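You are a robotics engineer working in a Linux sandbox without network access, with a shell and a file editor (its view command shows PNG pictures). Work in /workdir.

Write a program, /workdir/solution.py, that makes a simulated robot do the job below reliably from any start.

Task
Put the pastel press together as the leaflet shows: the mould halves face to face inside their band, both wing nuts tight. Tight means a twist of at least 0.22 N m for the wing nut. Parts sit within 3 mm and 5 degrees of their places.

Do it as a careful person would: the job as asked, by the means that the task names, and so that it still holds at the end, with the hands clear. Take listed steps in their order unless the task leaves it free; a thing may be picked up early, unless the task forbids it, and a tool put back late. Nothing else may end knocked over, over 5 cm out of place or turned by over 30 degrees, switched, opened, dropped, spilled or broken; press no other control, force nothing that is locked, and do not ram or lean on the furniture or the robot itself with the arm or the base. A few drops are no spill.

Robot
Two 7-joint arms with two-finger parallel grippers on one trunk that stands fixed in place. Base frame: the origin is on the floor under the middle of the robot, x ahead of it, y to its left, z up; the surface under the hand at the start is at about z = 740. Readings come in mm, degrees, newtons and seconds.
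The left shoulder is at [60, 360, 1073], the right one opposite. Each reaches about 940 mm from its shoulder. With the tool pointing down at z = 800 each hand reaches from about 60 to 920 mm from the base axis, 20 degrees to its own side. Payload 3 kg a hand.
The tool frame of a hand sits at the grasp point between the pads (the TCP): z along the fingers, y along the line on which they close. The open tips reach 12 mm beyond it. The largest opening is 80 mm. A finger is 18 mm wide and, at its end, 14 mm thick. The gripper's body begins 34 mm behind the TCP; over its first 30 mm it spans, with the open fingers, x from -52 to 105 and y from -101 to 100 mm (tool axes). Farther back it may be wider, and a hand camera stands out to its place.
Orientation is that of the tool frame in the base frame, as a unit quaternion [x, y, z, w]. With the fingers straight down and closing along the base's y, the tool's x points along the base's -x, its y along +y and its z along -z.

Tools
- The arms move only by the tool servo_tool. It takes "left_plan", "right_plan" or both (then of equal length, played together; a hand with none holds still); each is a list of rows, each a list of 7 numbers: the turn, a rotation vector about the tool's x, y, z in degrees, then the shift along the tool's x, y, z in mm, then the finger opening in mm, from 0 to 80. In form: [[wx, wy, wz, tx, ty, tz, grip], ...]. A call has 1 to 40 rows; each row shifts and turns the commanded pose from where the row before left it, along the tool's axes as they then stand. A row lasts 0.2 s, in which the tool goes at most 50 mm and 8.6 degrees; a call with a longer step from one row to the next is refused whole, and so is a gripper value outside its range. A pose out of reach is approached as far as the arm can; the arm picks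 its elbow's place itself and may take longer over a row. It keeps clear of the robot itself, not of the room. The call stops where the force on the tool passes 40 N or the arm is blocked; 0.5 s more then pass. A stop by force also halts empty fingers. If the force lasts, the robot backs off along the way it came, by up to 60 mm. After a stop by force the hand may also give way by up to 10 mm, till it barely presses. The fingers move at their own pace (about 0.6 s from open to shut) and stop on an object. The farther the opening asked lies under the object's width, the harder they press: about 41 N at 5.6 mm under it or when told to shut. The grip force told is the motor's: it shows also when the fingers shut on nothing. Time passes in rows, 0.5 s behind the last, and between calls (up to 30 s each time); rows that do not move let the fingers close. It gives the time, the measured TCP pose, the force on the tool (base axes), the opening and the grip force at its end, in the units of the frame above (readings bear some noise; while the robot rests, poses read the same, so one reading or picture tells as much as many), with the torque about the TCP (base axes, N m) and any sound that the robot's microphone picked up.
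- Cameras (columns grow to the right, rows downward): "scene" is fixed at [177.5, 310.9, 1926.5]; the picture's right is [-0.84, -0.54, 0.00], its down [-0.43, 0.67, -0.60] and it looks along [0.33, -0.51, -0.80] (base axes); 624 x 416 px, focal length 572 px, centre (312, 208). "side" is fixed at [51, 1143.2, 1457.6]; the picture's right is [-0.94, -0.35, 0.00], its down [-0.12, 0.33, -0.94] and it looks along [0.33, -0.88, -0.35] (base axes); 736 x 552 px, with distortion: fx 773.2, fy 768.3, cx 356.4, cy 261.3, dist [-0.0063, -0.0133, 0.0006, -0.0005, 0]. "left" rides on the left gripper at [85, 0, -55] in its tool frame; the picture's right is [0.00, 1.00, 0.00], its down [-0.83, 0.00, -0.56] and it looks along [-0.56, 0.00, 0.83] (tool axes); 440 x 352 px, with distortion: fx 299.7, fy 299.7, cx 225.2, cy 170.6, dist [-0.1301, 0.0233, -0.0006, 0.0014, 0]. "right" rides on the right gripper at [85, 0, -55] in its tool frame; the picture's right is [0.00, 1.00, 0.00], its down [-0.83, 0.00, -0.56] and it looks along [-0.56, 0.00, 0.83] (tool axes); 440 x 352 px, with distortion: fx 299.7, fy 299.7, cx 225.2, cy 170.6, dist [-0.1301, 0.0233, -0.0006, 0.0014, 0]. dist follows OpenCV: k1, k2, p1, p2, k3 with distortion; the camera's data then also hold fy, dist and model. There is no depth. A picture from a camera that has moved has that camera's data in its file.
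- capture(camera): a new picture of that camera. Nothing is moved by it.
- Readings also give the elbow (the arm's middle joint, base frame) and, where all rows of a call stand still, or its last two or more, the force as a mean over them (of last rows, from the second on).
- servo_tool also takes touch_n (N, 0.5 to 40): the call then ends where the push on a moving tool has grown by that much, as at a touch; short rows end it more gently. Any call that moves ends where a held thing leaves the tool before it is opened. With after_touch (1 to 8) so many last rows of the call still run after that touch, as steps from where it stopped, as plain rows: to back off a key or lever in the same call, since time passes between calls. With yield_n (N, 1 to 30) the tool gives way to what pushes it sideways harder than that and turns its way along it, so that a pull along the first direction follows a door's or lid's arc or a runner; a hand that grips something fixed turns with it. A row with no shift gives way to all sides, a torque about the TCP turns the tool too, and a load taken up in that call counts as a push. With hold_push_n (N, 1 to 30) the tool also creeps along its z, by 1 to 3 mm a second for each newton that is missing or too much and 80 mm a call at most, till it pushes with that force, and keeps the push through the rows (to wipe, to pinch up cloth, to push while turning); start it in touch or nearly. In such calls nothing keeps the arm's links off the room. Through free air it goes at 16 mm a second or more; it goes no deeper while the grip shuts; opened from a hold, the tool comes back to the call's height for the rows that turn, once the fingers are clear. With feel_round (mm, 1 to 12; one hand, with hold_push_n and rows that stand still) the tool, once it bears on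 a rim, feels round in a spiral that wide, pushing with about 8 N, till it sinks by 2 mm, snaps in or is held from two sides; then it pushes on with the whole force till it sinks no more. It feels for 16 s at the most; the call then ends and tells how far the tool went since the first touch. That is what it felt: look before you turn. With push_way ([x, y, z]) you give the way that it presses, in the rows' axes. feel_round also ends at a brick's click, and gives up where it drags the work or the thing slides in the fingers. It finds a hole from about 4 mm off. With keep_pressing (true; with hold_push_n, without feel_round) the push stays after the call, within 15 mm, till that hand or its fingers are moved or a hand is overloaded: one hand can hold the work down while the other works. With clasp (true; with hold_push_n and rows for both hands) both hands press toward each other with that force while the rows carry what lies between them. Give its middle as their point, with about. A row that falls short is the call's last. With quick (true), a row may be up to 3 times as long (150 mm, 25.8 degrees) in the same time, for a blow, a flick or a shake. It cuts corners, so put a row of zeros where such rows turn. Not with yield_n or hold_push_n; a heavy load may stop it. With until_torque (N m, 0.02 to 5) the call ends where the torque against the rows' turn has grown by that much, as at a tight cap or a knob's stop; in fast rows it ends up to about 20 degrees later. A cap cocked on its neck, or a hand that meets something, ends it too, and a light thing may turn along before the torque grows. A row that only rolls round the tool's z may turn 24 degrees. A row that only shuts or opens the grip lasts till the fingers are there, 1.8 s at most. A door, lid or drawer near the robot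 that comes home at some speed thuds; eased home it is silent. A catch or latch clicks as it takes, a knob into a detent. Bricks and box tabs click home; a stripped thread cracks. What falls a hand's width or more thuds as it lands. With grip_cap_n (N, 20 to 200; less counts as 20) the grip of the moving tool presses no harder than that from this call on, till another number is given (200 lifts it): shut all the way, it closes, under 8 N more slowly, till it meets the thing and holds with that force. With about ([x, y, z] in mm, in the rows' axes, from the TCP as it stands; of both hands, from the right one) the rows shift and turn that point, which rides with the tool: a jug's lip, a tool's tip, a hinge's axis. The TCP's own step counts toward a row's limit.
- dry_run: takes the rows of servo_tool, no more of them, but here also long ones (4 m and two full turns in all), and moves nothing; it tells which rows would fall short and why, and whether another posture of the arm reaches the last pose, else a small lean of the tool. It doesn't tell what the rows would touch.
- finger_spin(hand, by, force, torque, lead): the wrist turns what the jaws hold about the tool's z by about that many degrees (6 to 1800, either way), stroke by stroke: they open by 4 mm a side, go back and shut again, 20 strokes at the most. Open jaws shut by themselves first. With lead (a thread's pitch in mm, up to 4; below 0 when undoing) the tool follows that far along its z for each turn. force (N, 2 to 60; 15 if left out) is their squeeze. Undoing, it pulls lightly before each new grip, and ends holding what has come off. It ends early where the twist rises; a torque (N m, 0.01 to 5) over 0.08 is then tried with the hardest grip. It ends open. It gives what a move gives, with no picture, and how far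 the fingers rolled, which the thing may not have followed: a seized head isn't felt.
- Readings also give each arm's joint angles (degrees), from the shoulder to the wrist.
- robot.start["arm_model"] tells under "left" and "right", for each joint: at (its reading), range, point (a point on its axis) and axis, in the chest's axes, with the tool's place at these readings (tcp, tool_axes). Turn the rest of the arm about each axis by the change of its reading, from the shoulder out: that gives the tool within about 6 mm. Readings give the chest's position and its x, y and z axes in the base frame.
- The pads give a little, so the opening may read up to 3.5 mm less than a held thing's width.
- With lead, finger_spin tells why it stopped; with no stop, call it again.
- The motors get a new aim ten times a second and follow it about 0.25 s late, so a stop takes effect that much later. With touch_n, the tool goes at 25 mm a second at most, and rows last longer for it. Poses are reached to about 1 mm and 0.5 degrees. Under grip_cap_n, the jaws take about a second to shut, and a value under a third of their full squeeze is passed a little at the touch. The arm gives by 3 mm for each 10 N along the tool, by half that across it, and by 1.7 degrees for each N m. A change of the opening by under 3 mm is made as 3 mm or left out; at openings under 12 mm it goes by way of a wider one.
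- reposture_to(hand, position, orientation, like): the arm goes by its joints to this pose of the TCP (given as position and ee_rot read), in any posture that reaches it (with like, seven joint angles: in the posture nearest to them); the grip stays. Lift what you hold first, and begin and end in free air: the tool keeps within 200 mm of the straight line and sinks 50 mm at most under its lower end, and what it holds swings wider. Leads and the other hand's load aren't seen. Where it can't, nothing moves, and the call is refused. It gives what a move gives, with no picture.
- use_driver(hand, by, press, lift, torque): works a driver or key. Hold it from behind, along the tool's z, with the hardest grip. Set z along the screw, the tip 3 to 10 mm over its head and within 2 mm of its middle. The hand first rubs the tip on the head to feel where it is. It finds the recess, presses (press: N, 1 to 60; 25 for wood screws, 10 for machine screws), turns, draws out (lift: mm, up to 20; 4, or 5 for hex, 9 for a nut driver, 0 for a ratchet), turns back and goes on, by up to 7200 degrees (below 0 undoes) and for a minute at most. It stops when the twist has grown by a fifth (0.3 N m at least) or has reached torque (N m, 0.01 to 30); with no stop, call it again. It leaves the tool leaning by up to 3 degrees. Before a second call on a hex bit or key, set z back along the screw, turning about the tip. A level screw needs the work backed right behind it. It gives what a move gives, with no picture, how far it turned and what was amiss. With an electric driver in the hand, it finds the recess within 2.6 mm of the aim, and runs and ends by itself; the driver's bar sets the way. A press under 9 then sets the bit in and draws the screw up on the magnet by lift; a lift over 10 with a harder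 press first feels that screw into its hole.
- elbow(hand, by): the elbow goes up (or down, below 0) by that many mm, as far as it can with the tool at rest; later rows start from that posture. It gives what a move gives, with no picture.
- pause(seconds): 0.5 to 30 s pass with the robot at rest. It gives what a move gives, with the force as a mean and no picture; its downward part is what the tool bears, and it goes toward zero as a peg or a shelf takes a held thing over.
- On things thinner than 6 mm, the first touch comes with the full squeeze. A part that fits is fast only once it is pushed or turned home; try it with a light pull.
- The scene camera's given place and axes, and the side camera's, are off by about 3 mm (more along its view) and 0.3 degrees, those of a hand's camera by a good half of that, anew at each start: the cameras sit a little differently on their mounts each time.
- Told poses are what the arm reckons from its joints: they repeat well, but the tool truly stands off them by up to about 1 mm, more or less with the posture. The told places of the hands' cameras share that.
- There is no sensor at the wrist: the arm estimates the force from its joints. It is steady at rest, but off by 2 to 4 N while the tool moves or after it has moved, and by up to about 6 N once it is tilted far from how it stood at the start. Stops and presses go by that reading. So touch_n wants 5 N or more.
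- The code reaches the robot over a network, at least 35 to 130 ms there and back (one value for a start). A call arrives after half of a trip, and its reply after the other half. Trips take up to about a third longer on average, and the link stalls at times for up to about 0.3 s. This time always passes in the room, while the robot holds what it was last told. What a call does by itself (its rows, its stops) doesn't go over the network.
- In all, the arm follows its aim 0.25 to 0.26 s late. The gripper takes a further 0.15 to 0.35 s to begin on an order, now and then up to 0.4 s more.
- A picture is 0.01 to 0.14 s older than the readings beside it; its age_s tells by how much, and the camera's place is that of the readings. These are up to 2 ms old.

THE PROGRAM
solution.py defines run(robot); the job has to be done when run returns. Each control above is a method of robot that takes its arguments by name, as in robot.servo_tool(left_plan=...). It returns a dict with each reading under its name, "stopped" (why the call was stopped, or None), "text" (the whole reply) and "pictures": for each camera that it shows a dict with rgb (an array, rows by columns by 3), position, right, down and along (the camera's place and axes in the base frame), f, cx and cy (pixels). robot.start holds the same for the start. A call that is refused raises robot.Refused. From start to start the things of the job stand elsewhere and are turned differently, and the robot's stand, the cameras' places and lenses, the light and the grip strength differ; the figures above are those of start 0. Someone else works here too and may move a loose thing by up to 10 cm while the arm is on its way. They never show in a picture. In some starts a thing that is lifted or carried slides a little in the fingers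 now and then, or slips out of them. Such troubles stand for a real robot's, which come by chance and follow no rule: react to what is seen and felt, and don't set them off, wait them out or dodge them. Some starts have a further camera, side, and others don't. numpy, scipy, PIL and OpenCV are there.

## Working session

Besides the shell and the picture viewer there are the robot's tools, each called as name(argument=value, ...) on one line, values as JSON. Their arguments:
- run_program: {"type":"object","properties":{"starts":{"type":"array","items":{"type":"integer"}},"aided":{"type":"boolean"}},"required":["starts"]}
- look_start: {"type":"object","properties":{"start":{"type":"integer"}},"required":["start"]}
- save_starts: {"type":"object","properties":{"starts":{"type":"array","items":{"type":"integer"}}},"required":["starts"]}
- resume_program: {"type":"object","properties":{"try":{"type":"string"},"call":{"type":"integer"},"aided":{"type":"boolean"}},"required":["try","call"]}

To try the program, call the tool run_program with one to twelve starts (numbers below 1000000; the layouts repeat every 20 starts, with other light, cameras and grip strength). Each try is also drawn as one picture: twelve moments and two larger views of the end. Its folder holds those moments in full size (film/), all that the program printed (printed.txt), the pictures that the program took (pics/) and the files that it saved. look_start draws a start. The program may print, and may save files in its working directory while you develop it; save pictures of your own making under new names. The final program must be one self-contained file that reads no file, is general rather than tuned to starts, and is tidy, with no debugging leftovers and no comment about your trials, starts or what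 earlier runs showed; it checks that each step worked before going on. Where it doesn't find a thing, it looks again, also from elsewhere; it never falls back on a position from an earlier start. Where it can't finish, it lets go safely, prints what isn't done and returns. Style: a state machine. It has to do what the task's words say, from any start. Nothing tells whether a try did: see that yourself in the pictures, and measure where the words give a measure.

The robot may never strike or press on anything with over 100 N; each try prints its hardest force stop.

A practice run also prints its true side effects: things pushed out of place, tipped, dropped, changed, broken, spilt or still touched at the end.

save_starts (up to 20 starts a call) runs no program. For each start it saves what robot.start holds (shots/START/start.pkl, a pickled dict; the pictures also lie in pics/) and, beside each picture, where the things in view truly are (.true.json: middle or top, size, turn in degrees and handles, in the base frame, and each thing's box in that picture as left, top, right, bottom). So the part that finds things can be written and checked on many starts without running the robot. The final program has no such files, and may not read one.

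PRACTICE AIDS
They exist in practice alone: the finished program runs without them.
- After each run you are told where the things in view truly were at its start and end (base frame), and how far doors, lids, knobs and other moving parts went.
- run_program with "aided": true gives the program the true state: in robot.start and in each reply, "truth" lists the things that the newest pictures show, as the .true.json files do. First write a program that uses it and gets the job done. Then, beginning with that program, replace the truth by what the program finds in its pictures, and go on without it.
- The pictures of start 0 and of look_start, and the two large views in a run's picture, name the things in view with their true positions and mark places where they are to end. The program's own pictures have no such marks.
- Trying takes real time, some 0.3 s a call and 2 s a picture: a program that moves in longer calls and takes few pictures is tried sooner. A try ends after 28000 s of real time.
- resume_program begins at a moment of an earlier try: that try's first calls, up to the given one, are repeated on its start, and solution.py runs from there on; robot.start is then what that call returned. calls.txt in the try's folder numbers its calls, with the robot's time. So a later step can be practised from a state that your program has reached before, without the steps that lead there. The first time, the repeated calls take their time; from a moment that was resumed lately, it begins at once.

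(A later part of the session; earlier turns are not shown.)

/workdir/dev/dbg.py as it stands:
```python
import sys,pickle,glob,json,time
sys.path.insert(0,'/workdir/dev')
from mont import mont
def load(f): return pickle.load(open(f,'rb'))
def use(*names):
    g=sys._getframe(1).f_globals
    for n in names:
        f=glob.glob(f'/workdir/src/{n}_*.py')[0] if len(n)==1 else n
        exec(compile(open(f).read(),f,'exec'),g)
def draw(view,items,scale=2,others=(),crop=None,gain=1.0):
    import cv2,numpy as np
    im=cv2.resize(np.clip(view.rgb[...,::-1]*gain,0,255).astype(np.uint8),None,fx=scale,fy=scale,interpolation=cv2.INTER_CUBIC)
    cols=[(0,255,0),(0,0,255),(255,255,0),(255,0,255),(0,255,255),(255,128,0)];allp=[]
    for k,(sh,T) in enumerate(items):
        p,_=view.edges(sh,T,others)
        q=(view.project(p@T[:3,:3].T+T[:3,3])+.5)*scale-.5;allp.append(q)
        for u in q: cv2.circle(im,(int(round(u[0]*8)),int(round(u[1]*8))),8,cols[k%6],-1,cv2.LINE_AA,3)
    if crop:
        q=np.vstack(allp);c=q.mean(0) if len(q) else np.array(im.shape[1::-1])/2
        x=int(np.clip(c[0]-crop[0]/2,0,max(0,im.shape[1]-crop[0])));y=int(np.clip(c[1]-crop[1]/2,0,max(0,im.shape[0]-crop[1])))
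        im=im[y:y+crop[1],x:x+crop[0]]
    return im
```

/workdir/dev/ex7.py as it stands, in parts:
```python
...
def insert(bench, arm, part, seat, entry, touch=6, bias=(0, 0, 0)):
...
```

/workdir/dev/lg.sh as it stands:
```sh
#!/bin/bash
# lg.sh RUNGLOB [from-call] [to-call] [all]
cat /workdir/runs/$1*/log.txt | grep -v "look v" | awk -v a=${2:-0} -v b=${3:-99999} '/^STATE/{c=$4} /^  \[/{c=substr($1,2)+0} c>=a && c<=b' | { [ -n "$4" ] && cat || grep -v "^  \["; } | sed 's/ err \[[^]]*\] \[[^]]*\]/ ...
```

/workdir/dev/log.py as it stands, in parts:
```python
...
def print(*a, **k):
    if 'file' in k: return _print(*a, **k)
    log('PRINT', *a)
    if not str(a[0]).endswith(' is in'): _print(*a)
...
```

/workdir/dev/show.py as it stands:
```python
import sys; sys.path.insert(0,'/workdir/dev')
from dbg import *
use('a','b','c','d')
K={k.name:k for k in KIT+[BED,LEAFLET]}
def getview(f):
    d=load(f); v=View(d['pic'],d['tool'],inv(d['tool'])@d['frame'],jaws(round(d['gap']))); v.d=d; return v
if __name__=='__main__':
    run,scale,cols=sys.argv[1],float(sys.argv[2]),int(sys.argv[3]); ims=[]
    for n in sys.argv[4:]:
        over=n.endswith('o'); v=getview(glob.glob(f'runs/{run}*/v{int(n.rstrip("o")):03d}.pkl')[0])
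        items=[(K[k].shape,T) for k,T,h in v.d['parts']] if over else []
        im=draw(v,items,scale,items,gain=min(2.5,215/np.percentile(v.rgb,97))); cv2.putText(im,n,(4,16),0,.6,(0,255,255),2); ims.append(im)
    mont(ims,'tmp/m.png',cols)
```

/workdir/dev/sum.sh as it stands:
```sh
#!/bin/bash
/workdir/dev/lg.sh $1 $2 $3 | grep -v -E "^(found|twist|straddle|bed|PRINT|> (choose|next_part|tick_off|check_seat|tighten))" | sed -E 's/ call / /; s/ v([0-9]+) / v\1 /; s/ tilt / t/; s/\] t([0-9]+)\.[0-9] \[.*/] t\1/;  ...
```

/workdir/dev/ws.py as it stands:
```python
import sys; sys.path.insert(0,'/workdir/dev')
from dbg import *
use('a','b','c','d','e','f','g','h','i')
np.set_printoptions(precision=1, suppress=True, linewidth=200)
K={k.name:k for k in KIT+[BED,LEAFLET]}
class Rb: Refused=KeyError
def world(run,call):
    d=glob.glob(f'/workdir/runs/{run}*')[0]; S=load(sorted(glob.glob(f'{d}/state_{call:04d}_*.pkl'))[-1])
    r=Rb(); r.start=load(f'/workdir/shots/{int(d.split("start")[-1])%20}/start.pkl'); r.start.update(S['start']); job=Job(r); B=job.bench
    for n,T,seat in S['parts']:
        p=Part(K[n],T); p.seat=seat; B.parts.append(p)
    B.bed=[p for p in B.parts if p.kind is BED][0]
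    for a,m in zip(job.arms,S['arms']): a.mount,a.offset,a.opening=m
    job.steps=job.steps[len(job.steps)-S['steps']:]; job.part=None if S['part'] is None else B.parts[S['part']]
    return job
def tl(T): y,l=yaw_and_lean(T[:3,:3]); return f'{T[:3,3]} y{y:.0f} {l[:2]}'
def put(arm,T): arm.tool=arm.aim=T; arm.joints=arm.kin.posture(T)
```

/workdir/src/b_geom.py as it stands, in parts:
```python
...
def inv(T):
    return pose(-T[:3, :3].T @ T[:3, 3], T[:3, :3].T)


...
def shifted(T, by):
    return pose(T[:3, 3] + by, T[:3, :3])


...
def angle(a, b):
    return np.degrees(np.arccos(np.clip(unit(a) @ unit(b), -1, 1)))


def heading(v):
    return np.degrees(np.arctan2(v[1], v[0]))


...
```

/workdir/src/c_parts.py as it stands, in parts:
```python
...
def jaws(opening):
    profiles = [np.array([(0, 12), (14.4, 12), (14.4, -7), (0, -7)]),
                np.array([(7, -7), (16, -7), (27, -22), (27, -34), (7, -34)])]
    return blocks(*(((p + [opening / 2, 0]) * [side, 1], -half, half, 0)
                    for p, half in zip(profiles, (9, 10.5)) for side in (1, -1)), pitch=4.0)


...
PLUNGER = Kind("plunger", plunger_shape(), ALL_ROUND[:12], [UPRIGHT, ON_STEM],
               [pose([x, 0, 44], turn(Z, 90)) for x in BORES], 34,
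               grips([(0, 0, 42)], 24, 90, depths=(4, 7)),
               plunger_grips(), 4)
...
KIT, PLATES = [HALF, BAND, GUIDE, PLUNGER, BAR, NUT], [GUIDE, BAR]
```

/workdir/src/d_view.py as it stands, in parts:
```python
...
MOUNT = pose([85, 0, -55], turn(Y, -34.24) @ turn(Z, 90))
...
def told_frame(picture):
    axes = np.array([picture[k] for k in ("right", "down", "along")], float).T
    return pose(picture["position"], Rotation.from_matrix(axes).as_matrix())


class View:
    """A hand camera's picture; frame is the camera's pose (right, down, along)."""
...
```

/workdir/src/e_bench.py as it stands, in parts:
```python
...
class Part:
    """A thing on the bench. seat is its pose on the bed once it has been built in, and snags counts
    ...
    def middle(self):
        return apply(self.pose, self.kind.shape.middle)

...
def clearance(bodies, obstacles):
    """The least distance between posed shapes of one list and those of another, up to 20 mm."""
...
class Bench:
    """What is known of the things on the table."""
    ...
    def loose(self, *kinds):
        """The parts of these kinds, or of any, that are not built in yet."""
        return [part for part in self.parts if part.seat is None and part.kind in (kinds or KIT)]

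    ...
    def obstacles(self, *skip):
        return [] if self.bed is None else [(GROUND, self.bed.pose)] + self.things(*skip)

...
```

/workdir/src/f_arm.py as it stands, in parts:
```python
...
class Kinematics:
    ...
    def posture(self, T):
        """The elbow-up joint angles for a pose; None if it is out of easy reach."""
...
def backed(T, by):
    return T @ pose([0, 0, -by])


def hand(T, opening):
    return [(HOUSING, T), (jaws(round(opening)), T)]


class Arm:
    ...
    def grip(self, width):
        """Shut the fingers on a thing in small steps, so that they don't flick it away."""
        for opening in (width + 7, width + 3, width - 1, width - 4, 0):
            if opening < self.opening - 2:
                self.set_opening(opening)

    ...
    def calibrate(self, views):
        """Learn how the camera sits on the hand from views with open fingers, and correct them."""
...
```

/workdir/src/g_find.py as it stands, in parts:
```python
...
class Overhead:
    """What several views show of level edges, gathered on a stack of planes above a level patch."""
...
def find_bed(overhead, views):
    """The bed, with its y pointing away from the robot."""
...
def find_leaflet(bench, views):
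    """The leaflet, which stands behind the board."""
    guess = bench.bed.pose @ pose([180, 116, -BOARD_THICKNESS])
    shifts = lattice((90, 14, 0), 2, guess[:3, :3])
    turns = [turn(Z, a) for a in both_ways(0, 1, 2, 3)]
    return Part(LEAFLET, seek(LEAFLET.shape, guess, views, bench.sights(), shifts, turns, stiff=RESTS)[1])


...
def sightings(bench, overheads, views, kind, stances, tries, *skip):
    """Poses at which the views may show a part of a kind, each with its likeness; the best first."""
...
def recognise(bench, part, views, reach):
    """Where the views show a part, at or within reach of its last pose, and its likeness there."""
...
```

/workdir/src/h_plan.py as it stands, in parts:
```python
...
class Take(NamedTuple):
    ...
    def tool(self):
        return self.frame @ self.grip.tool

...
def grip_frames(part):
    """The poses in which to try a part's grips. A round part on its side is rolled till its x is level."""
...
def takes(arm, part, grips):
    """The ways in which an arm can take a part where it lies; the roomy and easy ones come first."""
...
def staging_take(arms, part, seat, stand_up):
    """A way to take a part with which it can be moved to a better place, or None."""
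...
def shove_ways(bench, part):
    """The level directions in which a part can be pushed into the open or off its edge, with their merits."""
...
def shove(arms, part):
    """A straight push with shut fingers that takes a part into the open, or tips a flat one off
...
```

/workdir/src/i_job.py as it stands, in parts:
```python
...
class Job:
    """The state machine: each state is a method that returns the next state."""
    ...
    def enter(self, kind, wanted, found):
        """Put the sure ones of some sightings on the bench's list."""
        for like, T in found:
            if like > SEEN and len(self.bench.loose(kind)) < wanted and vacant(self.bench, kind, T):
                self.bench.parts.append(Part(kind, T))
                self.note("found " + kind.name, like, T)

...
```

run_program(starts=[60,61,62,63,64,65,66,67,68,69,70,71])

```text
start 60: the program ran to its end; ended at 1617 s after 658 calls; force stops 0; side effects: none; picture: runs/043_start60/film.png
truly, at the start (base frame, mm): mould half middle [743.0, -75.0, 781.0], turned 90.0 degrees; mould half middle [715.0, 11.0, 781.0], turned -16.0 degrees; steel mould band middle [564.0, -45.0, 760.0], turned 175.0 degrees; red plunger guide middle [588.0, -300.0, 764.0], turned -90.0 degrees; beech plunger middle [643.0, -353.0, 776.0], turned -161.0 degrees; beech plunger middle [617.0, -661.0, 776.0], turned 65.0 degrees; beech plunger middle [615.0, -560.0, 776.0], turned 37.0 degrees; black press bar middle [683.0, -555.0, 758.0], turned -90.0 degrees; wing nut middle [575.0, -453.0, 760.0], turned -179.0 degrees; wing nut middle [737.0, -664.0, 760.0], turned 19.0 degrees
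truly, at the end (base frame, mm): mould half middle [723.0, -300.0, 789.0], turned 90.0 degrees; mould half middle [745.0, -300.0, 789.0], turned -90.0 degrees; steel mould band middle [734.0, -299.0, 794.0], turned -90.0 degrees; red plunger guide middle [734.0, -300.0, 824.0], turned 90.0 degrees; beech plunger middle [734.0, -269.0, 819.0], turned 105.0 degrees; beech plunger middle [734.0, -330.0, 819.0], turned -31.0 degrees; beech plunger middle [734.0, -299.0, 819.0], turned -59.0 degrees; black press bar middle [734.0, -301.0, 852.0], turned 90.0 degrees; wing nut middle [734.0, -230.0, 870.0], turned -6.0 degrees; wing nut middle [733.0, -370.0, 870.0], turned -121.0 degrees; press leaflet middle [941.0, -500.0, 873.0], turned -90.0 degrees
mould half is in
mould half is in
band is in
guide is in
plunger is in
plunger is in
plunger is in
bar is in
wing nut is in
wing nut is in
done

start 61: the program ran to its end; ended at 1679 s after 667 calls; force stops 0; side effects: none; picture: runs/043_start61/film.png
truly, at the start (base frame, mm): mould half middle [771.0, 133.0, 781.0], turned -131.0 degrees; mould half middle [761.0, 30.0, 781.0], turned -142.0 degrees; steel mould band middle [603.0, 100.0, 760.0], turned 17.0 degrees; red plunger guide middle [588.0, -200.0, 764.0], turned -90.0 degrees; beech plunger middle [652.0, -198.0, 776.0], turned 125.0 degrees; beech plunger middle [794.0, -591.0, 765.0], turned -169.0 degrees; beech plunger middle [725.0, -474.0, 776.0], turned 147.0 degrees; black press bar middle [683.0, -455.0, 758.0], turned -90.0 degrees; wing nut middle [533.0, -245.0, 760.0], turned -132.0 degrees; wing nut middle [549.0, -436.0, 760.0], turned 12.0 degrees; press board middle [673.0, -200.0, 752.0], turned -90.0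 degrees; press bed middle [733.0, -200.0, 812.0], turned -90.0 degrees
truly, at the end (base frame, mm): mould half middle [744.0, -200.0, 789.0], turned -90.0 degrees; mould half middle [721.0, -200.0, 789.0], turned 90.0 degrees; steel mould band middle [733.0, -200.0, 794.0], turned 90.0 degrees; red plunger guide middle [733.0, -199.0, 824.0], turned 90.0 degrees; beech plunger middle [732.0, -168.0, 819.0], turned 41.0 degrees; beech plunger middle [732.0, -230.0, 819.0], turned 12.0 degrees; beech plunger middle [732.0, -199.0, 819.0], turned 54.0 degrees; black press bar middle [732.0, -201.0, 852.0], turned 90.0 degrees; wing nut middle [733.0, -130.0, 870.0], turned -154.0 degrees; wing nut middle [733.0, -270.0, 870.0], turned 57.0 degrees
mould half is in
setback in build_in: the right arm didn't get there: stopped in row 9 (right hand): the held thing left the tool; the commanded pose is now the measured one
mould half is in
band is in
guide is in
plunger is in
plunger is in
setback in build_in: the right arm didn't get there: stopped in row 22 (right hand): the held thing left the tool; the commanded pose is now the measured one
plunger is in
setback in pick: the bar isn't in the fingers as it should be
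bar is in
wing nut is in
wing nut is in
done

start 62: the program ran to its end; ended at 1658 s after 648 calls; force stops 0; side effects: none; picture: runs/043_start62/film.png
truly, at the start (base frame, mm): mould half middle [751.0, 50.0, 781.0], turned -95.0 degrees; mould half middle [673.0, 71.0, 781.0], turned -20.0 degrees; steel mould band middle [524.0, 90.0, 760.0], turned -164.0 degrees; red plunger guide middle [588.0, -200.0, 764.0], turned -90.0 degrees; beech plunger middle [640.0, -290.0, 776.0], turned 29.0 degrees; beech plunger middle [582.0, -579.0, 776.0], turned 122.0 degrees; beech plunger middle [761.0, -538.0, 776.0], turned -22.0 degrees; black press bar middle [674.0, -505.0, 758.0], turned 104.0 degrees; wing nut middle [567.0, -368.0, 760.0], turned -54.0 degrees; wing nut middle [571.0, -525.0, 760.0], turned -48.0 degrees; press board middle [673.0, -200.0, 752.0], turned -90.0 degrees
truly, at the end (base frame, mm): mould half middle [722.0, -200.0, 789.0], turned 90.0 degrees; mould half middle [744.0, -200.0, 789.0], turned -90.0 degrees; steel mould band middle [733.0, -200.0, 794.0], turned -90.0 degrees; red plunger guide middle [734.0, -199.0, 824.0], turned 90.0 degrees; beech plunger middle [733.0, -169.0, 819.0], turned -63.0 degrees; beech plunger middle [734.0, -230.0, 819.0], turned 27.0 degrees; beech plunger middle [733.0, -199.0, 819.0], turned -119.0 degrees; black press bar middle [732.0, -201.0, 852.0], turned -90.0 degrees; wing nut middle [733.0, -130.0, 870.0], turned -10.0 degrees; wing nut middle [733.0, -270.0, 870.0], turned -123.0 degrees
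mould half is in
mould half is in
band is in
guide is in
plunger is in
plunger is in
plunger is in
bar is in
setback in pick: the fingers missed the wing nut
wing nut is in
setback in pick: the fingers missed the wing nut
wing nut is in
done

start 63: the program ran to its end; ended at 1996 s after 732 calls; force stops 0; side effects: none; picture: runs/043_start63/film.png
truly, at the start (base frame, mm): mould half middle [820.0, 41.0, 781.0], turned 39.0 degrees; mould half middle [749.0, 20.0, 781.0], turned -90.0 degrees; steel mould band middle [612.0, 7.0, 760.0], turned 148.0 degrees; red plunger guide middle [638.0, -250.0, 764.0], turned -90.0 degrees; beech plunger middle [654.0, -416.0, 776.0], turned -105.0 degrees; beech plunger middle [576.0, -515.0, 776.0], turned -171.0 degrees; beech plunger middle [818.0, -612.0, 776.0], turned -23.0 degrees; black press bar middle [752.0, -516.0, 758.0], turned -78.0 degrees; wing nut middle [547.0, -327.0, 749.0], turned -179.0 degrees; wing nut middle [714.0, -636.0, 751.0], turned 169.0 degrees; press board middle [723.0, -250.0, 752.0], turned -90.0 degrees; press bed middle [783.0, -250.0, 812.0], turned -90.0 degrees
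truly, at the end (base frame, mm): mould half middle [794.0, -250.0, 789.0], turned -90.0 degrees; mould half middle [772.0, -250.0, 789.0], turned 90.0 degrees; steel mould band middle [783.0, -250.0, 794.0], turned -90.0 degrees; red plunger guide middle [783.0, -249.0, 824.0], turned 90.0 degrees; beech plunger middle [784.0, -218.0, 819.0], turned 163.0 degrees; beech plunger middle [783.0, -249.0, 819.0], turned 104.0 degrees; beech plunger middle [783.0, -280.0, 819.0], turned -116.0 degrees; black press bar middle [784.0, -250.0, 852.0], turned 90.0 degrees; wing nut middle [783.0, -180.0, 870.0], turned -12.0 degrees; wing nut middle [783.0, -320.0, 870.0], turned -119.0 degrees
mould half is in
mould half is in
band is in
guide is in
plunger is in
plunger is in
plunger is in
bar is in
wing nut is in
wing nut is in
done

start 64: the program ran to its end; ended at 2068 s after 744 calls; force stops 2, the hardest at 40 N; side effects: none; picture: runs/043_start64/film.png
truly, at the start (base frame, mm): mould half middle [760.0, 125.0, 781.0], turned -75.0 degrees; mould half middle [705.0, 83.0, 781.0], turned -80.0 degrees; steel mould band middle [588.0, 70.0, 760.0], turned -90.0 degrees; red plunger guide middle [588.0, -200.0, 764.0], turned -90.0 degrees; beech plunger middle [815.0, -185.0, 776.0], turned 178.0 degrees; beech plunger middle [734.0, -498.0, 776.0], turned 146.0 degrees; beech plunger middle [704.0, -572.0, 776.0], turned 27.0 degrees; black press bar middle [683.0, -455.0, 758.0], turned -90.0 degrees; wing nut middle [537.0, -190.0, 760.0], turned 111.0 degrees; wing nut middle [627.0, -486.0, 760.0], turned -108.0 degrees; press board middle [673.0, -200.0, 752.0], turned -90.0 degrees; press bed middle [733.0, -200.0, 812.0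], turned -90.0 degrees; blue painting t-shirt middle [953.0, -22.0, 784.0], its own corners (two of the hem, then the upper outer ends) [[1047.0, -14.0, 744.0], [943.0, -40.0, 742.0], [1034.0, 107.0, 752.0], [1022.0, -82.0, 741.0]], the middle of its top edge [843.0, 10.0, 745.0], 12% lying open
truly, at the end (base frame, mm): mould half middle [745.0, -200.0, 789.0], turned -90.0 degrees; mould half middle [723.0, -200.0, 789.0], turned 90.0 degrees; steel mould band middle [734.0, -199.0, 794.0], turned -90.0 degrees; red plunger guide middle [733.0, -200.0, 824.0], turned 90.0 degrees; beech plunger middle [734.0, -168.0, 819.0], turned -14.0 degrees; beech plunger middle [734.0, -199.0, 819.0], turned 47.0 degrees; beech plunger middle [733.0, -230.0, 819.0], turned -67.0 degrees; black press bar middle [734.0, -201.0, 852.0], turned 90.0 degrees; wing nut middle [734.0, -130.0, 870.0], turned -10.0 degrees; wing nut middle [733.0, -270.0, 870.0], turned -114.0 degrees
mould half is in
setback in set_down: the left arm didn't get there: stopped in row 13 (left hand): the held thing left the tool; the commanded pose is now the measured one
mould half is in
band is in
guide is in
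setback in build_in: the right arm didn't get there: stopped in row 19 (right hand): the held thing left the tool; the commanded pose is now the measured one
plunger is in
plunger is in
plunger is in
bar is in
wing nut is in
setback in build_in: the right arm didn't get there: stopped in row 5 (right hand): the held thing left the tool; the commanded pose is now the measured one
wing nut is in
done

start 65: the program ran to its end; ended at 1641 s after 715 calls; force stops 0; side effects: none; picture: runs/043_start65/film.png
truly, at the start (base frame, mm): mould half middle [801.0, 16.0, 781.0], turned 59.0 degrees; mould half middle [743.0, 16.0, 781.0], turned -90.0 degrees; steel mould band middle [588.0, 20.0, 760.0], turned -90.0 degrees; red plunger guide middle [588.0, -250.0, 764.0], turned -90.0 degrees; beech plunger middle [762.0, -392.0, 776.0], turned -32.0 degrees; beech plunger middle [635.0, -506.0, 776.0], turned -129.0 degrees; beech plunger middle [790.0, -657.0, 751.0], turned 67.0 degrees; black press bar middle [683.0, -505.0, 758.0], turned -90.0 degrees; wing nut middle [567.0, -409.0, 760.0], turned -46.0 degrees; wing nut middle [535.0, -524.0, 760.0], turned 105.0 degrees; press bed middle [733.0, -250.0, 812.0], turned -90.0 degrees; press board middle [673.0, -250.0, 752.0], turned -90.0 degrees; blue painting t-shirt middle [953.0, -73.0, 784.0], its own corners (two of the hem, then the upper outer ends) [[1047.0, -65.0, 744.0], [943.0, -91.0, 742.0], [1034.0, 56.0, 752.0], [1022.0, -132.0, 741.0]], the middle of its top edge [843.0, -41.0, 745.0], 12% lying open
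truly, at the end (base frame, mm): mould half middle [744.0, -250.0, 789.0], turned -90.0 degrees; mould half middle [722.0, -250.0, 789.0], turned 90.0 degrees; steel mould band middle [734.0, -250.0, 794.0], turned -90.0 degrees; red plunger guide middle [733.0, -250.0, 824.0], turned 90.0 degrees; beech plunger middle [733.0, -219.0, 819.0], turned -111.0 degrees; beech plunger middle [733.0, -250.0, 819.0], turned 55.0 degrees; beech plunger middle [734.0, -281.0, 819.0], turned -60.0 degrees; black press bar middle [732.0, -251.0, 852.0], turned 90.0 degrees; wing nut middle [733.0, -181.0, 870.0], turned -40.0 degrees; wing nut middle [733.0, -321.0, 870.0], turned -12.0 degrees
setback in pick: the mould half isn't in the fingers as it should be
mould half is in
setback in set_down: the right arm didn't get there: stopped in row 16 (right hand): the held thing left the tool; the commanded pose is now the measured one
setback in build_in: the right arm didn't get there: stopped in row 4 (right hand): the held thing left the tool; the commanded pose is now the measured one
mould half is in
band is in
guide is in
plunger is in
setback in build_in: the right arm didn't get there: stopped in row 18 (right hand): the held thing left the tool; the commanded pose is now the measured one
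plunger is in
plunger is in
bar is in
wing nut is in
wing nut is in
done

start 66: the program did not end by itself; ended at 52 s after 28 calls; force stops 0; side effects: none; picture: runs/043_start66/film.png
truly, at the start (base frame, mm): mould half middle [776.0, 142.0, 781.0], turned -124.0 degrees; mould half middle [790.0, 32.0, 781.0], turned -54.0 degrees; steel mould band middle [615.0, 76.0, 760.0], turned 77.0 degrees; red plunger guide middle [588.0, -200.0, 764.0], turned -90.0 degrees; beech plunger middle [672.0, -387.0, 776.0], turned 68.0 degrees; beech plunger middle [814.0, -504.0, 776.0], turned -65.0 degrees; beech plunger middle [736.0, -487.0, 776.0], turned -13.0 degrees; black press bar middle [672.0, -504.0, 758.0], turned -107.0 degrees; wing nut middle [525.0, -274.0, 760.0], turned 156.0 degrees; wing nut middle [550.0, -480.0, 760.0], turned 95.0 degrees; press board middle [673.0, -200.0, 752.0], turned -90.0 degrees; press bed middle [733.0, -200.0, 812.0], turned -90.0 degrees
truly, at the end (base frame, mm): mould half middle [776.0, 142.0, 781.0], turned -124.0 degrees; mould half middle [790.0, 32.0, 781.0], turned -54.0 degrees; steel mould band middle [615.0, 76.0, 760.0], turned 77.0 degrees; red plunger guide middle [588.0, -200.0, 764.0], turned -90.0 degrees; beech plunger middle [672.0, -387.0, 776.0], turned 68.0 degrees; beech plunger middle [814.0, -504.0, 776.0], turned -65.0 degrees; beech plunger middle [736.0, -487.0, 776.0], turned -13.0 degrees; black press bar middle [672.0, -504.0, 758.0], turned -107.0 degrees; wing nut middle [525.0, -274.0, 760.0], turned 156.0 degrees; wing nut middle [550.0, -480.0, 760.0], turned 95.0 degrees; press bed middle [733.0, -200.0, 812.0], turned -90.0 degrees; press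 board middle [673.0, -200.0, 752.0], turned -90.0 degrees; blue painting t-shirt middle [953.0, -22.0, 784.0], its own corners (two of the hem, then the upper outer ends) [[1047.0, -14.0, 744.0], [943.0, -40.0, 742.0], [1034.0, 107.0, 752.0], [1022.0, -82.0, 741.0]], the middle of its top edge [843.0, 10.0, 745.0], 12% lying open; press leaflet middle [941.0, -400.0, 873.0], turned -90.0 degrees

start 67: the program did not end by itself; ended at 51 s after 28 calls; force stops 0; side effects: none; picture: runs/043_start67/film.png
truly, at the start (base frame, mm): mould half middle [784.0, 70.0, 781.0], turned -90.0 degrees; mould half middle [694.0, 104.0, 781.0], turned -103.0 degrees; steel mould band middle [594.0, 94.0, 760.0], turned -56.0 degrees; red plunger guide middle [588.0, -200.0, 764.0], turned -90.0 degrees; beech plunger middle [785.0, -417.0, 776.0], turned 81.0 degrees; beech plunger middle [734.0, -514.0, 776.0], turned 51.0 degrees; beech plunger middle [525.0, -467.0, 776.0], turned 23.0 degrees; black press bar middle [683.0, -455.0, 758.0], turned -90.0 degrees; wing nut middle [528.0, -368.0, 760.0], turned -157.0 degrees; wing nut middle [618.0, -487.0, 760.0], turned 158.0 degrees; press board middle [673.0, -200.0, 752.0], turned -90.0 degrees; press bed middle [733.0, -200.0, 812.0], turned -90.0 degrees; press leaflet middle [950.0, -422.0, 873.0], turned -90.0 degrees
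truly, at the end (base frame, mm): mould half middle [784.0, 70.0, 781.0], turned -90.0 degrees; mould half middle [694.0, 104.0, 781.0], turned -103.0 degrees; steel mould band middle [594.0, 94.0, 760.0], turned -56.0 degrees; red plunger guide middle [588.0, -200.0, 764.0], turned -90.0 degrees; beech plunger middle [785.0, -417.0, 776.0], turned 81.0 degrees; beech plunger middle [734.0, -514.0, 776.0], turned 51.0 degrees; beech plunger middle [525.0, -467.0, 776.0], turned 23.0 degrees; black press bar middle [683.0, -455.0, 758.0], turned -90.0 degrees; wing nut middle [528.0, -368.0, 760.0], turned -157.0 degrees; wing nut middle [618.0, -487.0, 760.0], turned 158.0 degrees; press bed middle [733.0, -200.0, 812.0], turned -90.0 degrees; press board middle [673.0, -200.0, 752.0], turned -90.0 degrees; blue painting t-shirt middle [953.0, -22.0, 784.0], its own corners (two of the hem, then the upper outer ends) [[1047.0, -14.0, 744.0], [943.0, -40.0, 742.0], [1034.0, 107.0, 752.0], [1022.0, -82.0, 741.0]], the middle of its top edge [843.0, 10.0, 745.0], 12% lying open; press leaflet middle [950.0, -422.0, 873.0], turned -90.0 degrees

start 68: the program ran to its end; ended at 933 s after 428 calls; force stops 0; side effects: none; picture: runs/043_start68/film.png
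truly, at the start (base frame, mm): mould half middle [814.0, 108.0, 781.0], turned -100.0 degrees; mould half middle [703.0, 166.0, 781.0], turned -60.0 degrees; steel mould band middle [546.0, 79.0, 760.0], turned -166.0 degrees; red plunger guide middle [588.0, -200.0, 764.0], turned -90.0 degrees; beech plunger middle [660.0, -254.0, 776.0], turned 176.0 degrees; beech plunger middle [594.0, -496.0, 776.0], turned 74.0 degrees; beech plunger middle [554.0, -562.0, 776.0], turned 148.0 degrees; black press bar middle [654.0, -490.0, 758.0], turned -80.0 degrees; wing nut middle [522.0, -260.0, 760.0], turned -58.0 degrees; wing nut middle [500.0, -424.0, 749.0], turned -66.0 degrees; blue painting t-shirt middle [953.0, -22.0, 784.0], its own corners (two of the hem, then the upper outer ends) [[1047.0, -14.0, 744.0], [943.0, -40.0, 742.0], [1034.0, 107.0, 752.0], [1022.0, -82.0, 741.0]], the middle of its top edge [843.0, 10.0, 745.0], 12% lying open; press board middle [673.0, -200.0, 752.0], turned -90.0 degrees; press bed middle [733.0, -200.0, 812.0], turned -90.0 degrees
truly, at the end (base frame, mm): mould half middle [722.0, -199.0, 789.0], turned 90.0 degrees; mould half middle [745.0, -199.0, 789.0], turned -90.0 degrees; steel mould band middle [734.0, -200.0, 794.0], turned -90.0 degrees; red plunger guide middle [733.0, -199.0, 824.0], turned 90.0 degrees; beech plunger middle [733.0, -168.0, 819.0], turned 90.0 degrees; beech plunger middle [733.0, -199.0, 819.0], turned -22.0 degrees; beech plunger middle [733.0, -230.0, 819.0], turned 65.0 degrees; black press bar middle [733.0, -199.0, 852.0], turned 90.0 degrees; wing nut middle [556.0, -212.0, 760.0], turned -48.0 degrees; wing nut middle [498.0, -424.0, 748.0], turned -67.0 degrees; press board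 middle [673.0, -200.0, 752.0], turned -90.0 degrees; press bed middle [733.0, -200.0, 812.0], turned -90.0 degrees; folded grey t-shirt middle [492.0, -140.0, 504.0], turned -89.0 degrees; folded grey t-shirt middle [509.0, -135.0, 484.0], turned -91.0 degrees; field box cover middle [398.0, -410.0, 502.0], turned 0.0 degrees; press leaflet middle [941.0, -400.0, 873.0], turned -90.0 degrees
mould half is in
mould half is in
band is in
guide is in
plunger is in
plunger is in
plunger is in
bar is in
setback in pick: the wing nut isn't in the fingers as it should be
setback in recover: the wing nut isn't in the fingers as it should be
setback in recover: the wing nut isn't in the fingers as it should be
setback in recover: the wing nut isn't in the fingers as it should be
setback in recover: the wing nut isn't in the fingers as it should be
setback in recover: the wing nut isn't in the fingers as it should be
setback in recover: the wing nut isn't in the fingers as it should be
setback in recover: the wing nut isn't in the fingers as it should be
setback in recover: the wing nut isn't in the fingers as it should be
setback in recover: the wing nut isn't in the fingers as it should be
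setback in recover: the wing nut isn't in the fingers as it should be
setback in recover: the wing nut isn't in the fingers as it should be
setback in recover: the wing nut isn't in the fingers as it should be
setback in recover: the wing nut isn't in the fingers as it should be
setback in recover: the wing nut isn't in the fingers as it should be
setback in recover: the wing nut isn't in the fingers as it should be
setback in recover: the wing nut isn't in the fingers as it should be
setback in finish: the wing nut isn't in the fingers as it should be
not done: a wing nut is not in its place
not done: a wing nut is not in its place
not done: the wing nuts are not both proved tight

start 69: the program did not end by itself; ended at 54 s after 28 calls; force stops 0; side effects: none; picture: runs/043_start69/film.png
truly, at the start (base frame, mm): mould half middle [790.0, 34.0, 781.0], turned 100.0 degrees; mould half middle [697.0, 96.0, 781.0], turned 30.0 degrees; steel mould band middle [571.0, 29.0, 760.0], turned -18.0 degrees; red plunger guide middle [588.0, -250.0, 764.0], turned -90.0 degrees; beech plunger middle [814.0, -349.0, 776.0], turned -115.0 degrees; beech plunger middle [781.0, -745.0, 751.0], turned -21.0 degrees; beech plunger middle [643.0, -643.0, 765.0], turned 0.0 degrees; black press bar middle [619.0, -551.0, 758.0], turned -171.0 degrees; wing nut middle [537.0, -385.0, 760.0], turned 104.0 degrees; wing nut middle [544.0, -463.0, 760.0], turned -74.0 degrees; press board middle [673.0, -250.0, 752.0], turned -90.0 degrees; press bed middle [733.0, -250.0, 812.0], turned -90.0 degrees
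truly, at the end (base frame, mm): mould half middle [790.0, 34.0, 781.0], turned 100.0 degrees; mould half middle [697.0, 96.0, 781.0], turned 30.0 degrees; steel mould band middle [571.0, 29.0, 760.0], turned -18.0 degrees; red plunger guide middle [588.0, -250.0, 764.0], turned -90.0 degrees; beech plunger middle [814.0, -349.0, 776.0], turned -115.0 degrees; beech plunger middle [781.0, -745.0, 751.0], turned -21.0 degrees; beech plunger middle [643.0, -643.0, 765.0], turned 0.0 degrees; black press bar middle [619.0, -551.0, 758.0], turned -171.0 degrees; wing nut middle [537.0, -385.0, 760.0], turned 104.0 degrees; wing nut middle [544.0, -463.0, 760.0], turned -74.0 degrees; press bed middle [733.0, -250.0, 812.0], turned -90.0 degrees; press board middle [673.0, -250.0, 752.0], turned -90.0 degrees; blue painting t-shirt middle [953.0, -72.0, 784.0], its own corners (two of the hem, then the upper outer ends) [[1047.0, -64.0, 744.0], [943.0, -90.0, 742.0], [1034.0, 57.0, 752.0], [1022.0, -132.0, 741.0]], the middle of its top edge [843.0, -40.0, 745.0], 12% lying open; press leaflet middle [941.0, -450.0, 873.0], turned -90.0 degrees

start 70: the program ran to its end; ended at 1266 s after 477 calls; force stops 0; side effects: none; picture: runs/043_start70/film.png
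truly, at the start (base frame, mm): mould half middle [657.0, 75.0, 781.0], turned -95.0 degrees; mould half middle [744.0, 118.0, 781.0], turned -152.0 degrees; steel mould band middle [585.0, 57.0, 760.0], turned 85.0 degrees; red plunger guide middle [588.0, -200.0, 764.0], turned -90.0 degrees; beech plunger middle [663.0, -404.0, 776.0], turned 53.0 degrees; beech plunger middle [791.0, -483.0, 776.0], turned -101.0 degrees; beech plunger middle [581.0, -438.0, 776.0], turned -153.0 degrees; black press bar middle [709.0, -511.0, 758.0], turned -87.0 degrees; wing nut middle [499.0, -242.0, 749.0], turned -48.0 degrees; wing nut middle [639.0, -471.0, 760.0], turned -17.0 degrees; press board middle [673.0, -200.0, 752.0], turned -90.0 degrees; press bed middle [733.0, -200.0, 812.0], turned -90.0 degrees; blue painting t-shirt middle [953.0, -22.0, 784.0], its own corners (two of the hem, then the upper outer ends) [[1047.0, -14.0, 744.0], [943.0, -40.0, 742.0], [1034.0, 107.0, 752.0], [1022.0, -82.0, 741.0]], the middle of its top edge [843.0, 10.0, 745.0], 12% lying open
truly, at the end (base frame, mm): mould half middle [722.0, -199.0, 789.0], turned 90.0 degrees; mould half middle [744.0, -199.0, 789.0], turned -90.0 degrees; steel mould band middle [733.0, -199.0, 794.0], turned 90.0 degrees; red plunger guide middle [733.0, -199.0, 824.0], turned 90.0 degrees; beech plunger middle [732.0, -168.0, 819.0], turned -35.0 degrees; beech plunger middle [733.0, -230.0, 819.0], turned 167.0 degrees; beech plunger middle [733.0, -199.0, 819.0], turned 119.0 degrees; black press bar middle [734.0, -200.0, 852.0], turned 90.0 degrees; wing nut middle [579.0, -297.0, 760.0], turned -60.0 degrees; wing nut middle [641.0, -472.0, 760.0], turned -17.0 degrees
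setback in build_in: the right arm didn't get there: stopped in row 18 (right hand): the held thing left the tool; the commanded pose is now the measured one
mould half is in
mould half is in
setback in pick: the band isn't in the fingers as it should be
band is in
setback in pick: the guide isn't in the fingers as it should be
guide is in
plunger is in
plunger is in
plunger is in
bar is in
setback in build_in: the right arm didn't get there: stopped in row 6 (right hand): the held thing left the tool; the commanded pose is now the measured one
setback in pick: there is no clear way
setback in pick: there is no clear way
setback in pick: there is no clear way
setback in pick: there is no clear way
setback in pick: there is no clear way
setback in pick: there is no clear way
setback in pick: there is no clear way
setback in pick: there is no clear way
setback in pick: there is no clear way
setback in pick: there is no clear way
setback in pick: there is no clear way
setback in pick: there is no clear way
setback in pick: there is no clear way
not done: a wing nut is not in its place
not done: a wing nut is not in its place
not done: the wing nuts are not both proved tight

start 71: the program ran to its end; ended at 1252 s after 341 calls; force stops 0; side effects: none; picture: runs/043_start71/film.png
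truly, at the start (base frame, mm): mould half middle [798.0, 120.0, 781.0], turned -112.0 degrees; mould half middle [656.0, 62.0, 781.0], turned -113.0 degrees; steel mould band middle [487.0, 52.0, 757.0], turned 139.0 degrees; red plunger guide middle [588.0, -200.0, 764.0], turned -90.0 degrees; beech plunger middle [637.0, -279.0, 776.0], turned 106.0 degrees; beech plunger middle [861.0, -192.0, 751.0], turned 46.0 degrees; beech plunger middle [618.0, -495.0, 776.0], turned 174.0 degrees; black press bar middle [703.0, -518.0, 758.0], turned 67.0 degrees; wing nut middle [533.0, -278.0, 760.0], turned -153.0 degrees; wing nut middle [581.0, -437.0, 760.0], turned -25.0 degrees; press board middle [673.0, -200.0, 752.0], turned -90.0 degrees; press bed middle [733.0, -200.0, 812.0], turned -90.0 degrees
truly, at the end (base frame, mm): mould half middle [745.0, -199.0, 789.0], turned -90.0 degrees; mould half middle [722.0, -199.0, 789.0], turned 90.0 degrees; steel mould band middle [733.0, -199.0, 794.0], turned -90.0 degrees; red plunger guide middle [734.0, -200.0, 824.0], turned 90.0 degrees; beech plunger middle [733.0, -168.0, 819.0], turned 22.0 degrees; beech plunger middle [860.0, -181.0, 751.0], turned -69.0 degrees; beech plunger middle [734.0, -199.0, 819.0], turned 86.0 degrees; black press bar middle [703.0, -518.0, 758.0], turned 67.0 degrees; wing nut middle [536.0, -277.0, 760.0], turned -153.0 degrees; wing nut middle [584.0, -438.0, 760.0], turned -24.0 degrees
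setback in push: there is no way to get at the plunger
mould half is in
mould half is in
band is in
guide is in
plunger is in
plunger is in
setback in push: there is no way to get at the plunger
setback in push: there is no way to get at the plunger
setback in push: there is no way to get at the plunger
setback in push: there is no way to get at the plunger
setback in push: there is no way to get at the plunger
setback in push: there is no way to get at the plunger
setback in push: there is no way to get at the plunger
setback in push: there is no way to get at the plunger
setback in push: there is no way to get at the plunger
setback in push: there is no way to get at the plunger
setback in push: there is no way to get at the plunger
setback in push: there is no way to get at the plunger
setback in push: there is no way to get at the plunger
setback in push: there is no way to get at the plunger
setback in push: there is no way to get at the plunger
setback in push: there is no way to get at the plunger
not done: a plunger is not in its place
not done: a bar is not in its place
not done: a wing nut is not in its place
not done: a wing nut is not in its place
not done: the wing nuts are not both proved tight
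```

```bash
cd /workdir; ls runs/043_start66 runs/043_start68; ls runs/043_start68/pics | tail -4; cat runs/043_start66/printed.txt | tail -5; free -m; cat > tmp/t.py <<'E'
import sys,resource; sys.path.insert(0,'/workdir/dev')
from ws import *
from show import getview
def rss(t): print(t, resource.getrusage(resource.RUSAGE_SELF).ru_maxrss//1024, round(time.process_time(),1))
rss('start')
vs=[getview(f'runs/034_start44/v{n:03d}.pkl') for n in range(1,13)]; rss('views')
oh=Overhead(vs,(400,-820),(930,280)); rss('overhead')
B=Bench(); B.bed=find_bed(oh,vs); B.parts.append(B.bed); rss('bed')
B.parts.append(find_leaflet(B,vs)); rss('leaflet')
for kind in KIT: sightings(B,[oh],vs,kind,kind.stances,5*len(kind.seats)+3); rss(kind.name)
E
python3 tmp/t.py
```

```text
runs/043_start66:
calls.txt
film
film.png
pics
printed.txt
solution.py

runs/043_start68:
calls.txt
film
film.png
pics
printed.txt
solution.py
468_left.json
468_left.png
472_left.json
472_left.png
               total        used        free      shared  buff/cache   available
Mem:            3984         288        3783          13          75        3696
Swap:              0           0           0
start 81 0.9
views 161 1.1
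overhead 464 5.4
bed 464 6.8
leaflet 464 7.5
mould half 464 11.2
band 464 12.2
guide 464 15.5
plunger 464 20.3
bar 464 21.5
wing nut 464 26.2
```

```bash
cd /workdir && dmesg 2>/dev/null | tail -3; cat /sys/fs/cgroup/memory.events 2>/dev/null | head; dev/sum.sh 028_start31 0 100 | head -12; ls runs/043_start71/pics | sed -n '1,200p' | grep png | tr '\n' ' ' | cut -c1-700; python3 - <<'E'
import cv2,glob,numpy as np
fs=sorted(glob.glob('/workdir/runs/043_start71/pics/*.png'))
fs=[f for f in fs if 28<int(f.split('/')[-1][:3])<70][:8]+fs[-2:]
ims=[cv2.putText(cv2.imread(f),f.split('/')[-1],(4,16),0,.6,(0,255,255),2) for f in fs]
cv2.imwrite('/workdir/tmp/m.png',np.vstack([np.hstack(ims[:5]),np.hstack(ims[5:10])])[::1,::1])
E
```

```text
> survey 0  
L 28 plunger 62 v14 [0 104 -3] t83 > pick 32 67 h72t83 > set_down 43 !('there is no clear way') > recover 43 h71t82 
L 51 half 72 v19 [-266 -84 -0] t0 > pick 55 66 h76t0 > build_in 64 h75t0 seat 69 v23 [-0 -0 7] t0 
L 74 half 74 v25 [-323 55 -0] t0 > pick 78 71 h72t0 > set_down 88 h76t0 
L 94 half 74 v30 [-181 -112 -1] t0 > pick 99 

000_left.png 000_right.png 000_scene.png 000_side.png 005_left.png 008_left.png 010_left.png 013_left.png 019_right.png 021_right.png 024_right.png 026_right.png 029_right.png 031_right.png 034_right.png 036_right.png 039_right.png 041_right.png 054_right.png 057_right.png 060_right.png 062_right.png 066_right.png 069_right.png 072_right.png 084_right.png 088_right.png 095_right.png 097_right.png 100_right.png 105_left.png 116_left.png 119_left.png 127_right.png 129_right.png 133_right.png 144_right.png 148_right.png 154_right.png 170_right.png 172_right.png 175_right.png 179_right.png 182_right.png 184_right.png 186_right.png 189_right.png 192_right.png 203_right.png 206_right.png 213_right
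```

View /workdir/tmp/m.png

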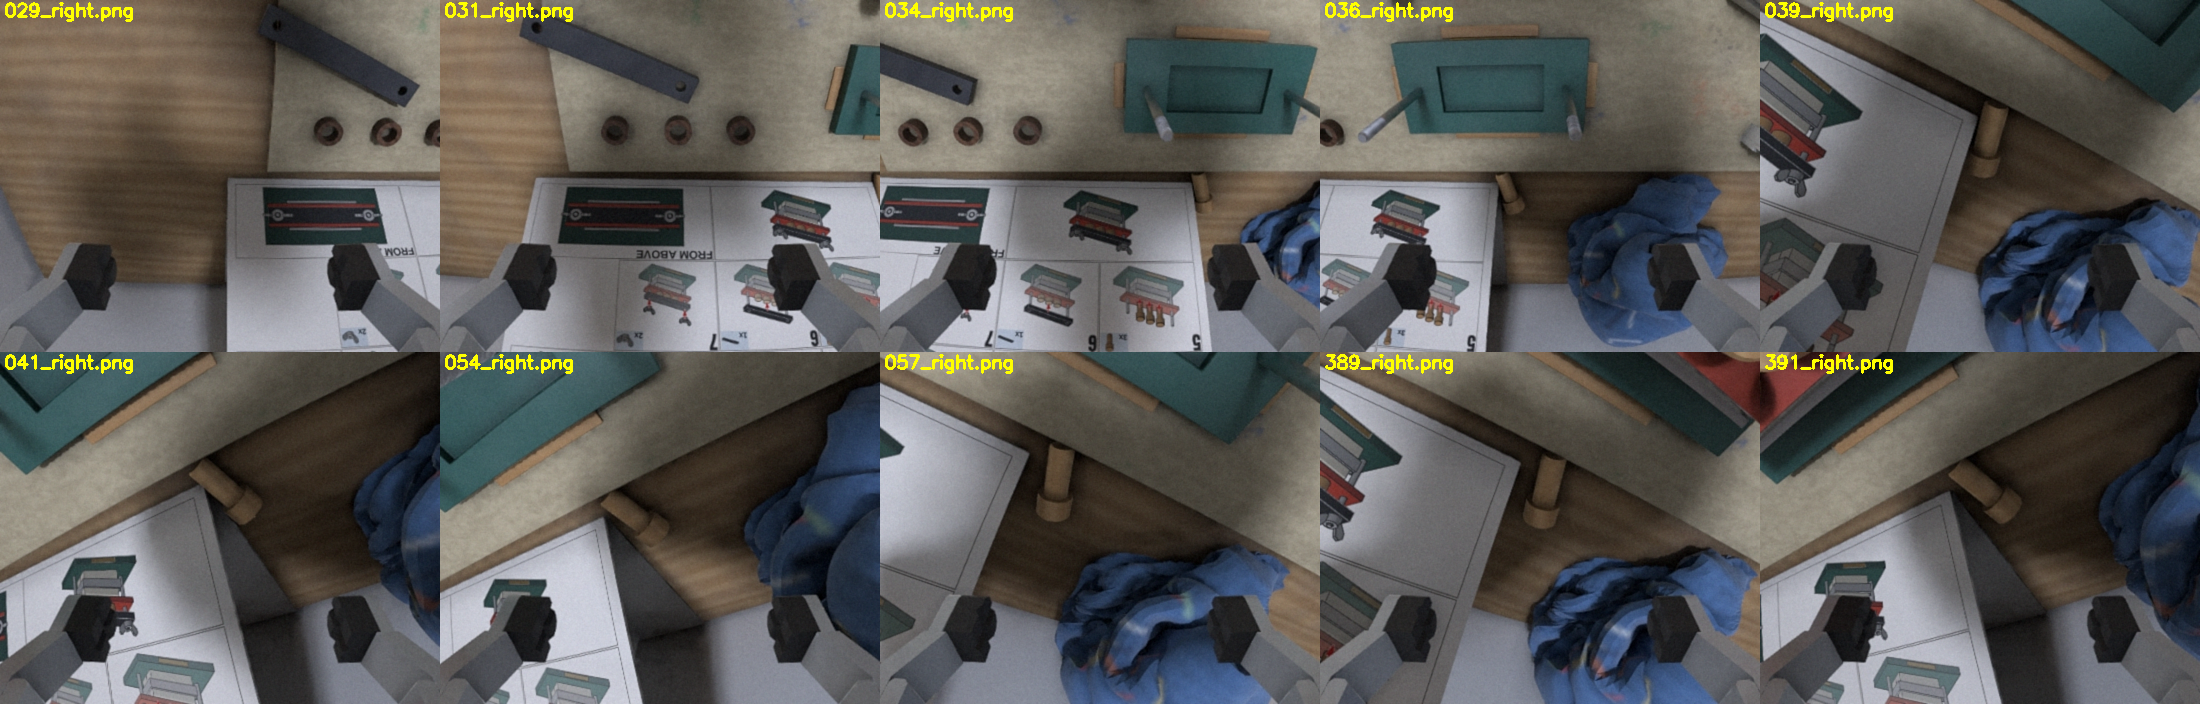

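```bash
cd /workdir && cat > dev/pics.py <<'E'
import sys,json; sys.path.insert(0,'/workdir/dev')
from ws import *
def pic(f):
    p=json.load(open(f[:-3]+'json')); p['rgb']=cv2.imread(f)[...,::-1].copy(); return p
def rebuild(run):
    d=glob.glob(f'/workdir/runs/{run}*')[0]; r=Rb(); r.start=load(f'/workdir/shots/{int(d.split("start")[-1])%20}/start.pkl'); job=Job(r); B=job.bench
    fs=[f for f in sorted(glob.glob(d+'/pics/*.png')) if not f.split('/')[-1].startswith('000')]
    def view(f,gap=80):
        if isinstance(f,int): f=[g for g in fs if int(g.split('/')[-1][:3])==f][0]
        arm=job.left if 'left' in f.split('/')[-1] else job.right; p=pic(f)
        return View(p,told_frame(p)@inv(MOUNT),arm.mount,jaws(gap))
    job.view=view; c=f'/workdir/tmp/bench_{d.split("/")[-1]}.pkl'
    if os.path.exists(c):
        ps,job.left.mount,job.right.mount=load(c); B.parts=[Part(K[n],T) for n,T in ps]; B.bed=B.parts[0]; return job
    vs=[view(f) for f in fs[:12]]; job.left.calibrate(vs[:4]); job.right.calibrate(vs[4:])
    oh=Overhead(vs,(400,-820),(930,280)); B.bed=find_bed(oh,vs); B.parts+=[B.bed]; B.parts+=[find_leaflet(B,vs)]
    for kind in KIT: job.enter(kind,len(kind.seats),sightings(B,[oh],vs,kind,kind.stances,5*len(kind.seats)+3))
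    pickle.dump(([(p.kind.name,p.pose) for p in B.parts],job.left.mount,job.right.mount),open(c,'wb')); return job
import os,pickle
E
cat > tmp/t.py <<'E'
import sys; sys.path.insert(0,'/workdir/dev')
from pics import *
job=rebuild('043_start71'); B=job.bench; iB=inv(B.bed.pose)
print('leaflet',(iB@B.parts[1].pose)[:3,3],heading((iB@B.parts[1].pose)[:3,0]))
part=job.part=max(B.loose(PLUNGER),key=lambda p:p.middle[0])
for pair in ((39,41),(54,57)):
    like,part.pose=recognise(B,part,[job.view(n) for n in pair],70); print(pair,round(like,2),(iB@part.pose)[:3,3],(iB@part.pose)[:3,2])
    for arm in job.arms:
        ts=list(takes(arm,part,PLUNGER.spare_grips+PLUNGER.grips)); print(arm.side,'takes',len(ts),[(t.grip.width,round(angle(t.tool[:3,2],-Z))) for t in ts[:6]])
    print('staging',[staging_take(job.arms,part,job.seat,s) is not None for s in (True,False)])
    print('ways',[(round(m),round(heading(w))) for m,w in shove_ways(B,part)]); p=shove(job.arms,part); print('shove',p and (p[0].side,tl(p[1]),heading((p[2]-p[1])[:3,3])))
    # what blocks each grip
    names=['ground','cloth','cleats','rests','sockets']+[p.kind.name for p in B.parts]
    rows=[]
    for fr in grip_frames(part):
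        for g in PLUNGER.spare_grips:
            T=fr@g.tool
            if T[2,2]>-0.6: continue
            reach=[a.kin.posture(T) is not None and a.kin.posture(shifted(T,45*Z)) is not None for a in job.arms]
            if not any(reach): continue
            w=[b for by in (0,15,45) for b in hand(shifted(backed(T,by),3.5*Z),g.width+8)]
            cs=[clearance(w,[o]) for o in B.obstacles()]; k=int(np.argmin(cs)); rows.append((round(cs[k],1),names[k],g.width,reach,tl(T)))
    for r in sorted(rows,key=first,reverse=True)[:5]: print('  ',r)
E
python3 tmp/t.py
```

```text
leaflet [215.3 118.3 -10.8] -1.116590340231221
(39, 41) 0.66 [ -0.7 104.6  -3.8] [-0.3  1.   0.1]
right takes 0 []
left takes 0 []
staging [False, False]
ways [(-214, 15), (-192, 30), (-178, 45), (-159, 60), (-135, 75), (-125, 90), (-112, 105), (-88, 120)]
shove ('right', '[ 849.1 -217.2  770.1] y-165 [-15.4 -19.7]', np.float64(105.00000000000001))
   (np.float64(1.3), 'plunger', 16.5, [True, False], '[ 843.9 -195.1  754.9] y-176 [ -3.7 -26.9]')
   (np.float64(-1.0), 'leaflet', 16.5, [True, False], '[ 845.4 -194.6  755.4] y-164 [ -6.9 -15.5]')
   (np.float64(-1.0), 'leaflet', 16.5, [True, False], '[ 845.4 -194.6  755.4] y16 [ -6.9 -15.5]')
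   (np.float64(-1.0), 'leaflet', 16.5, [True, False], '[ 844.3 -196.6  755. ] y7 [  7.3 -23.9]')
   (np.float64(-1.1), 'leaflet', 16.5, [True, False], '[ 845.8 -196.1  755.6] y7 [  3.8 -12.4]')
(54, 57) 0.59 [-11.5 103.6  -3.8] [-0.3  0.9  0.1]
right takes 0 []
left takes 0 []
staging [False, False]
ways [(-216, 0), (-201, 15), (-193, 30), (-181, 45), (-90, 120)]
shove None
   (np.float64(1.0), 'ground', 16.5, [True, False], '[ 842.8 -184.2  754.9] y-175 [ -3.3 -27. ]')
   (np.float64(-0.1), 'leaflet', 16.5, [True, False], '[ 843.2 -185.6  755.1] y-172 [  7.6 -23.8]')
   (np.float64(-0.1), 'leaflet', 16.5, [True, False], '[ 843.2 -185.6  755.1] y8 [  7.6 -23.8]')
   (np.float64(-0.2), 'leaflet', 16.5, [True, False], '[ 844.7 -185.2  755.6] y-172 [  3.9 -12.4]')
   (np.float64(-0.2), 'leaflet', 16.5, [True, False], '[ 844.7 -185.2  755.6] y8 [  3.9 -12.4]')
```

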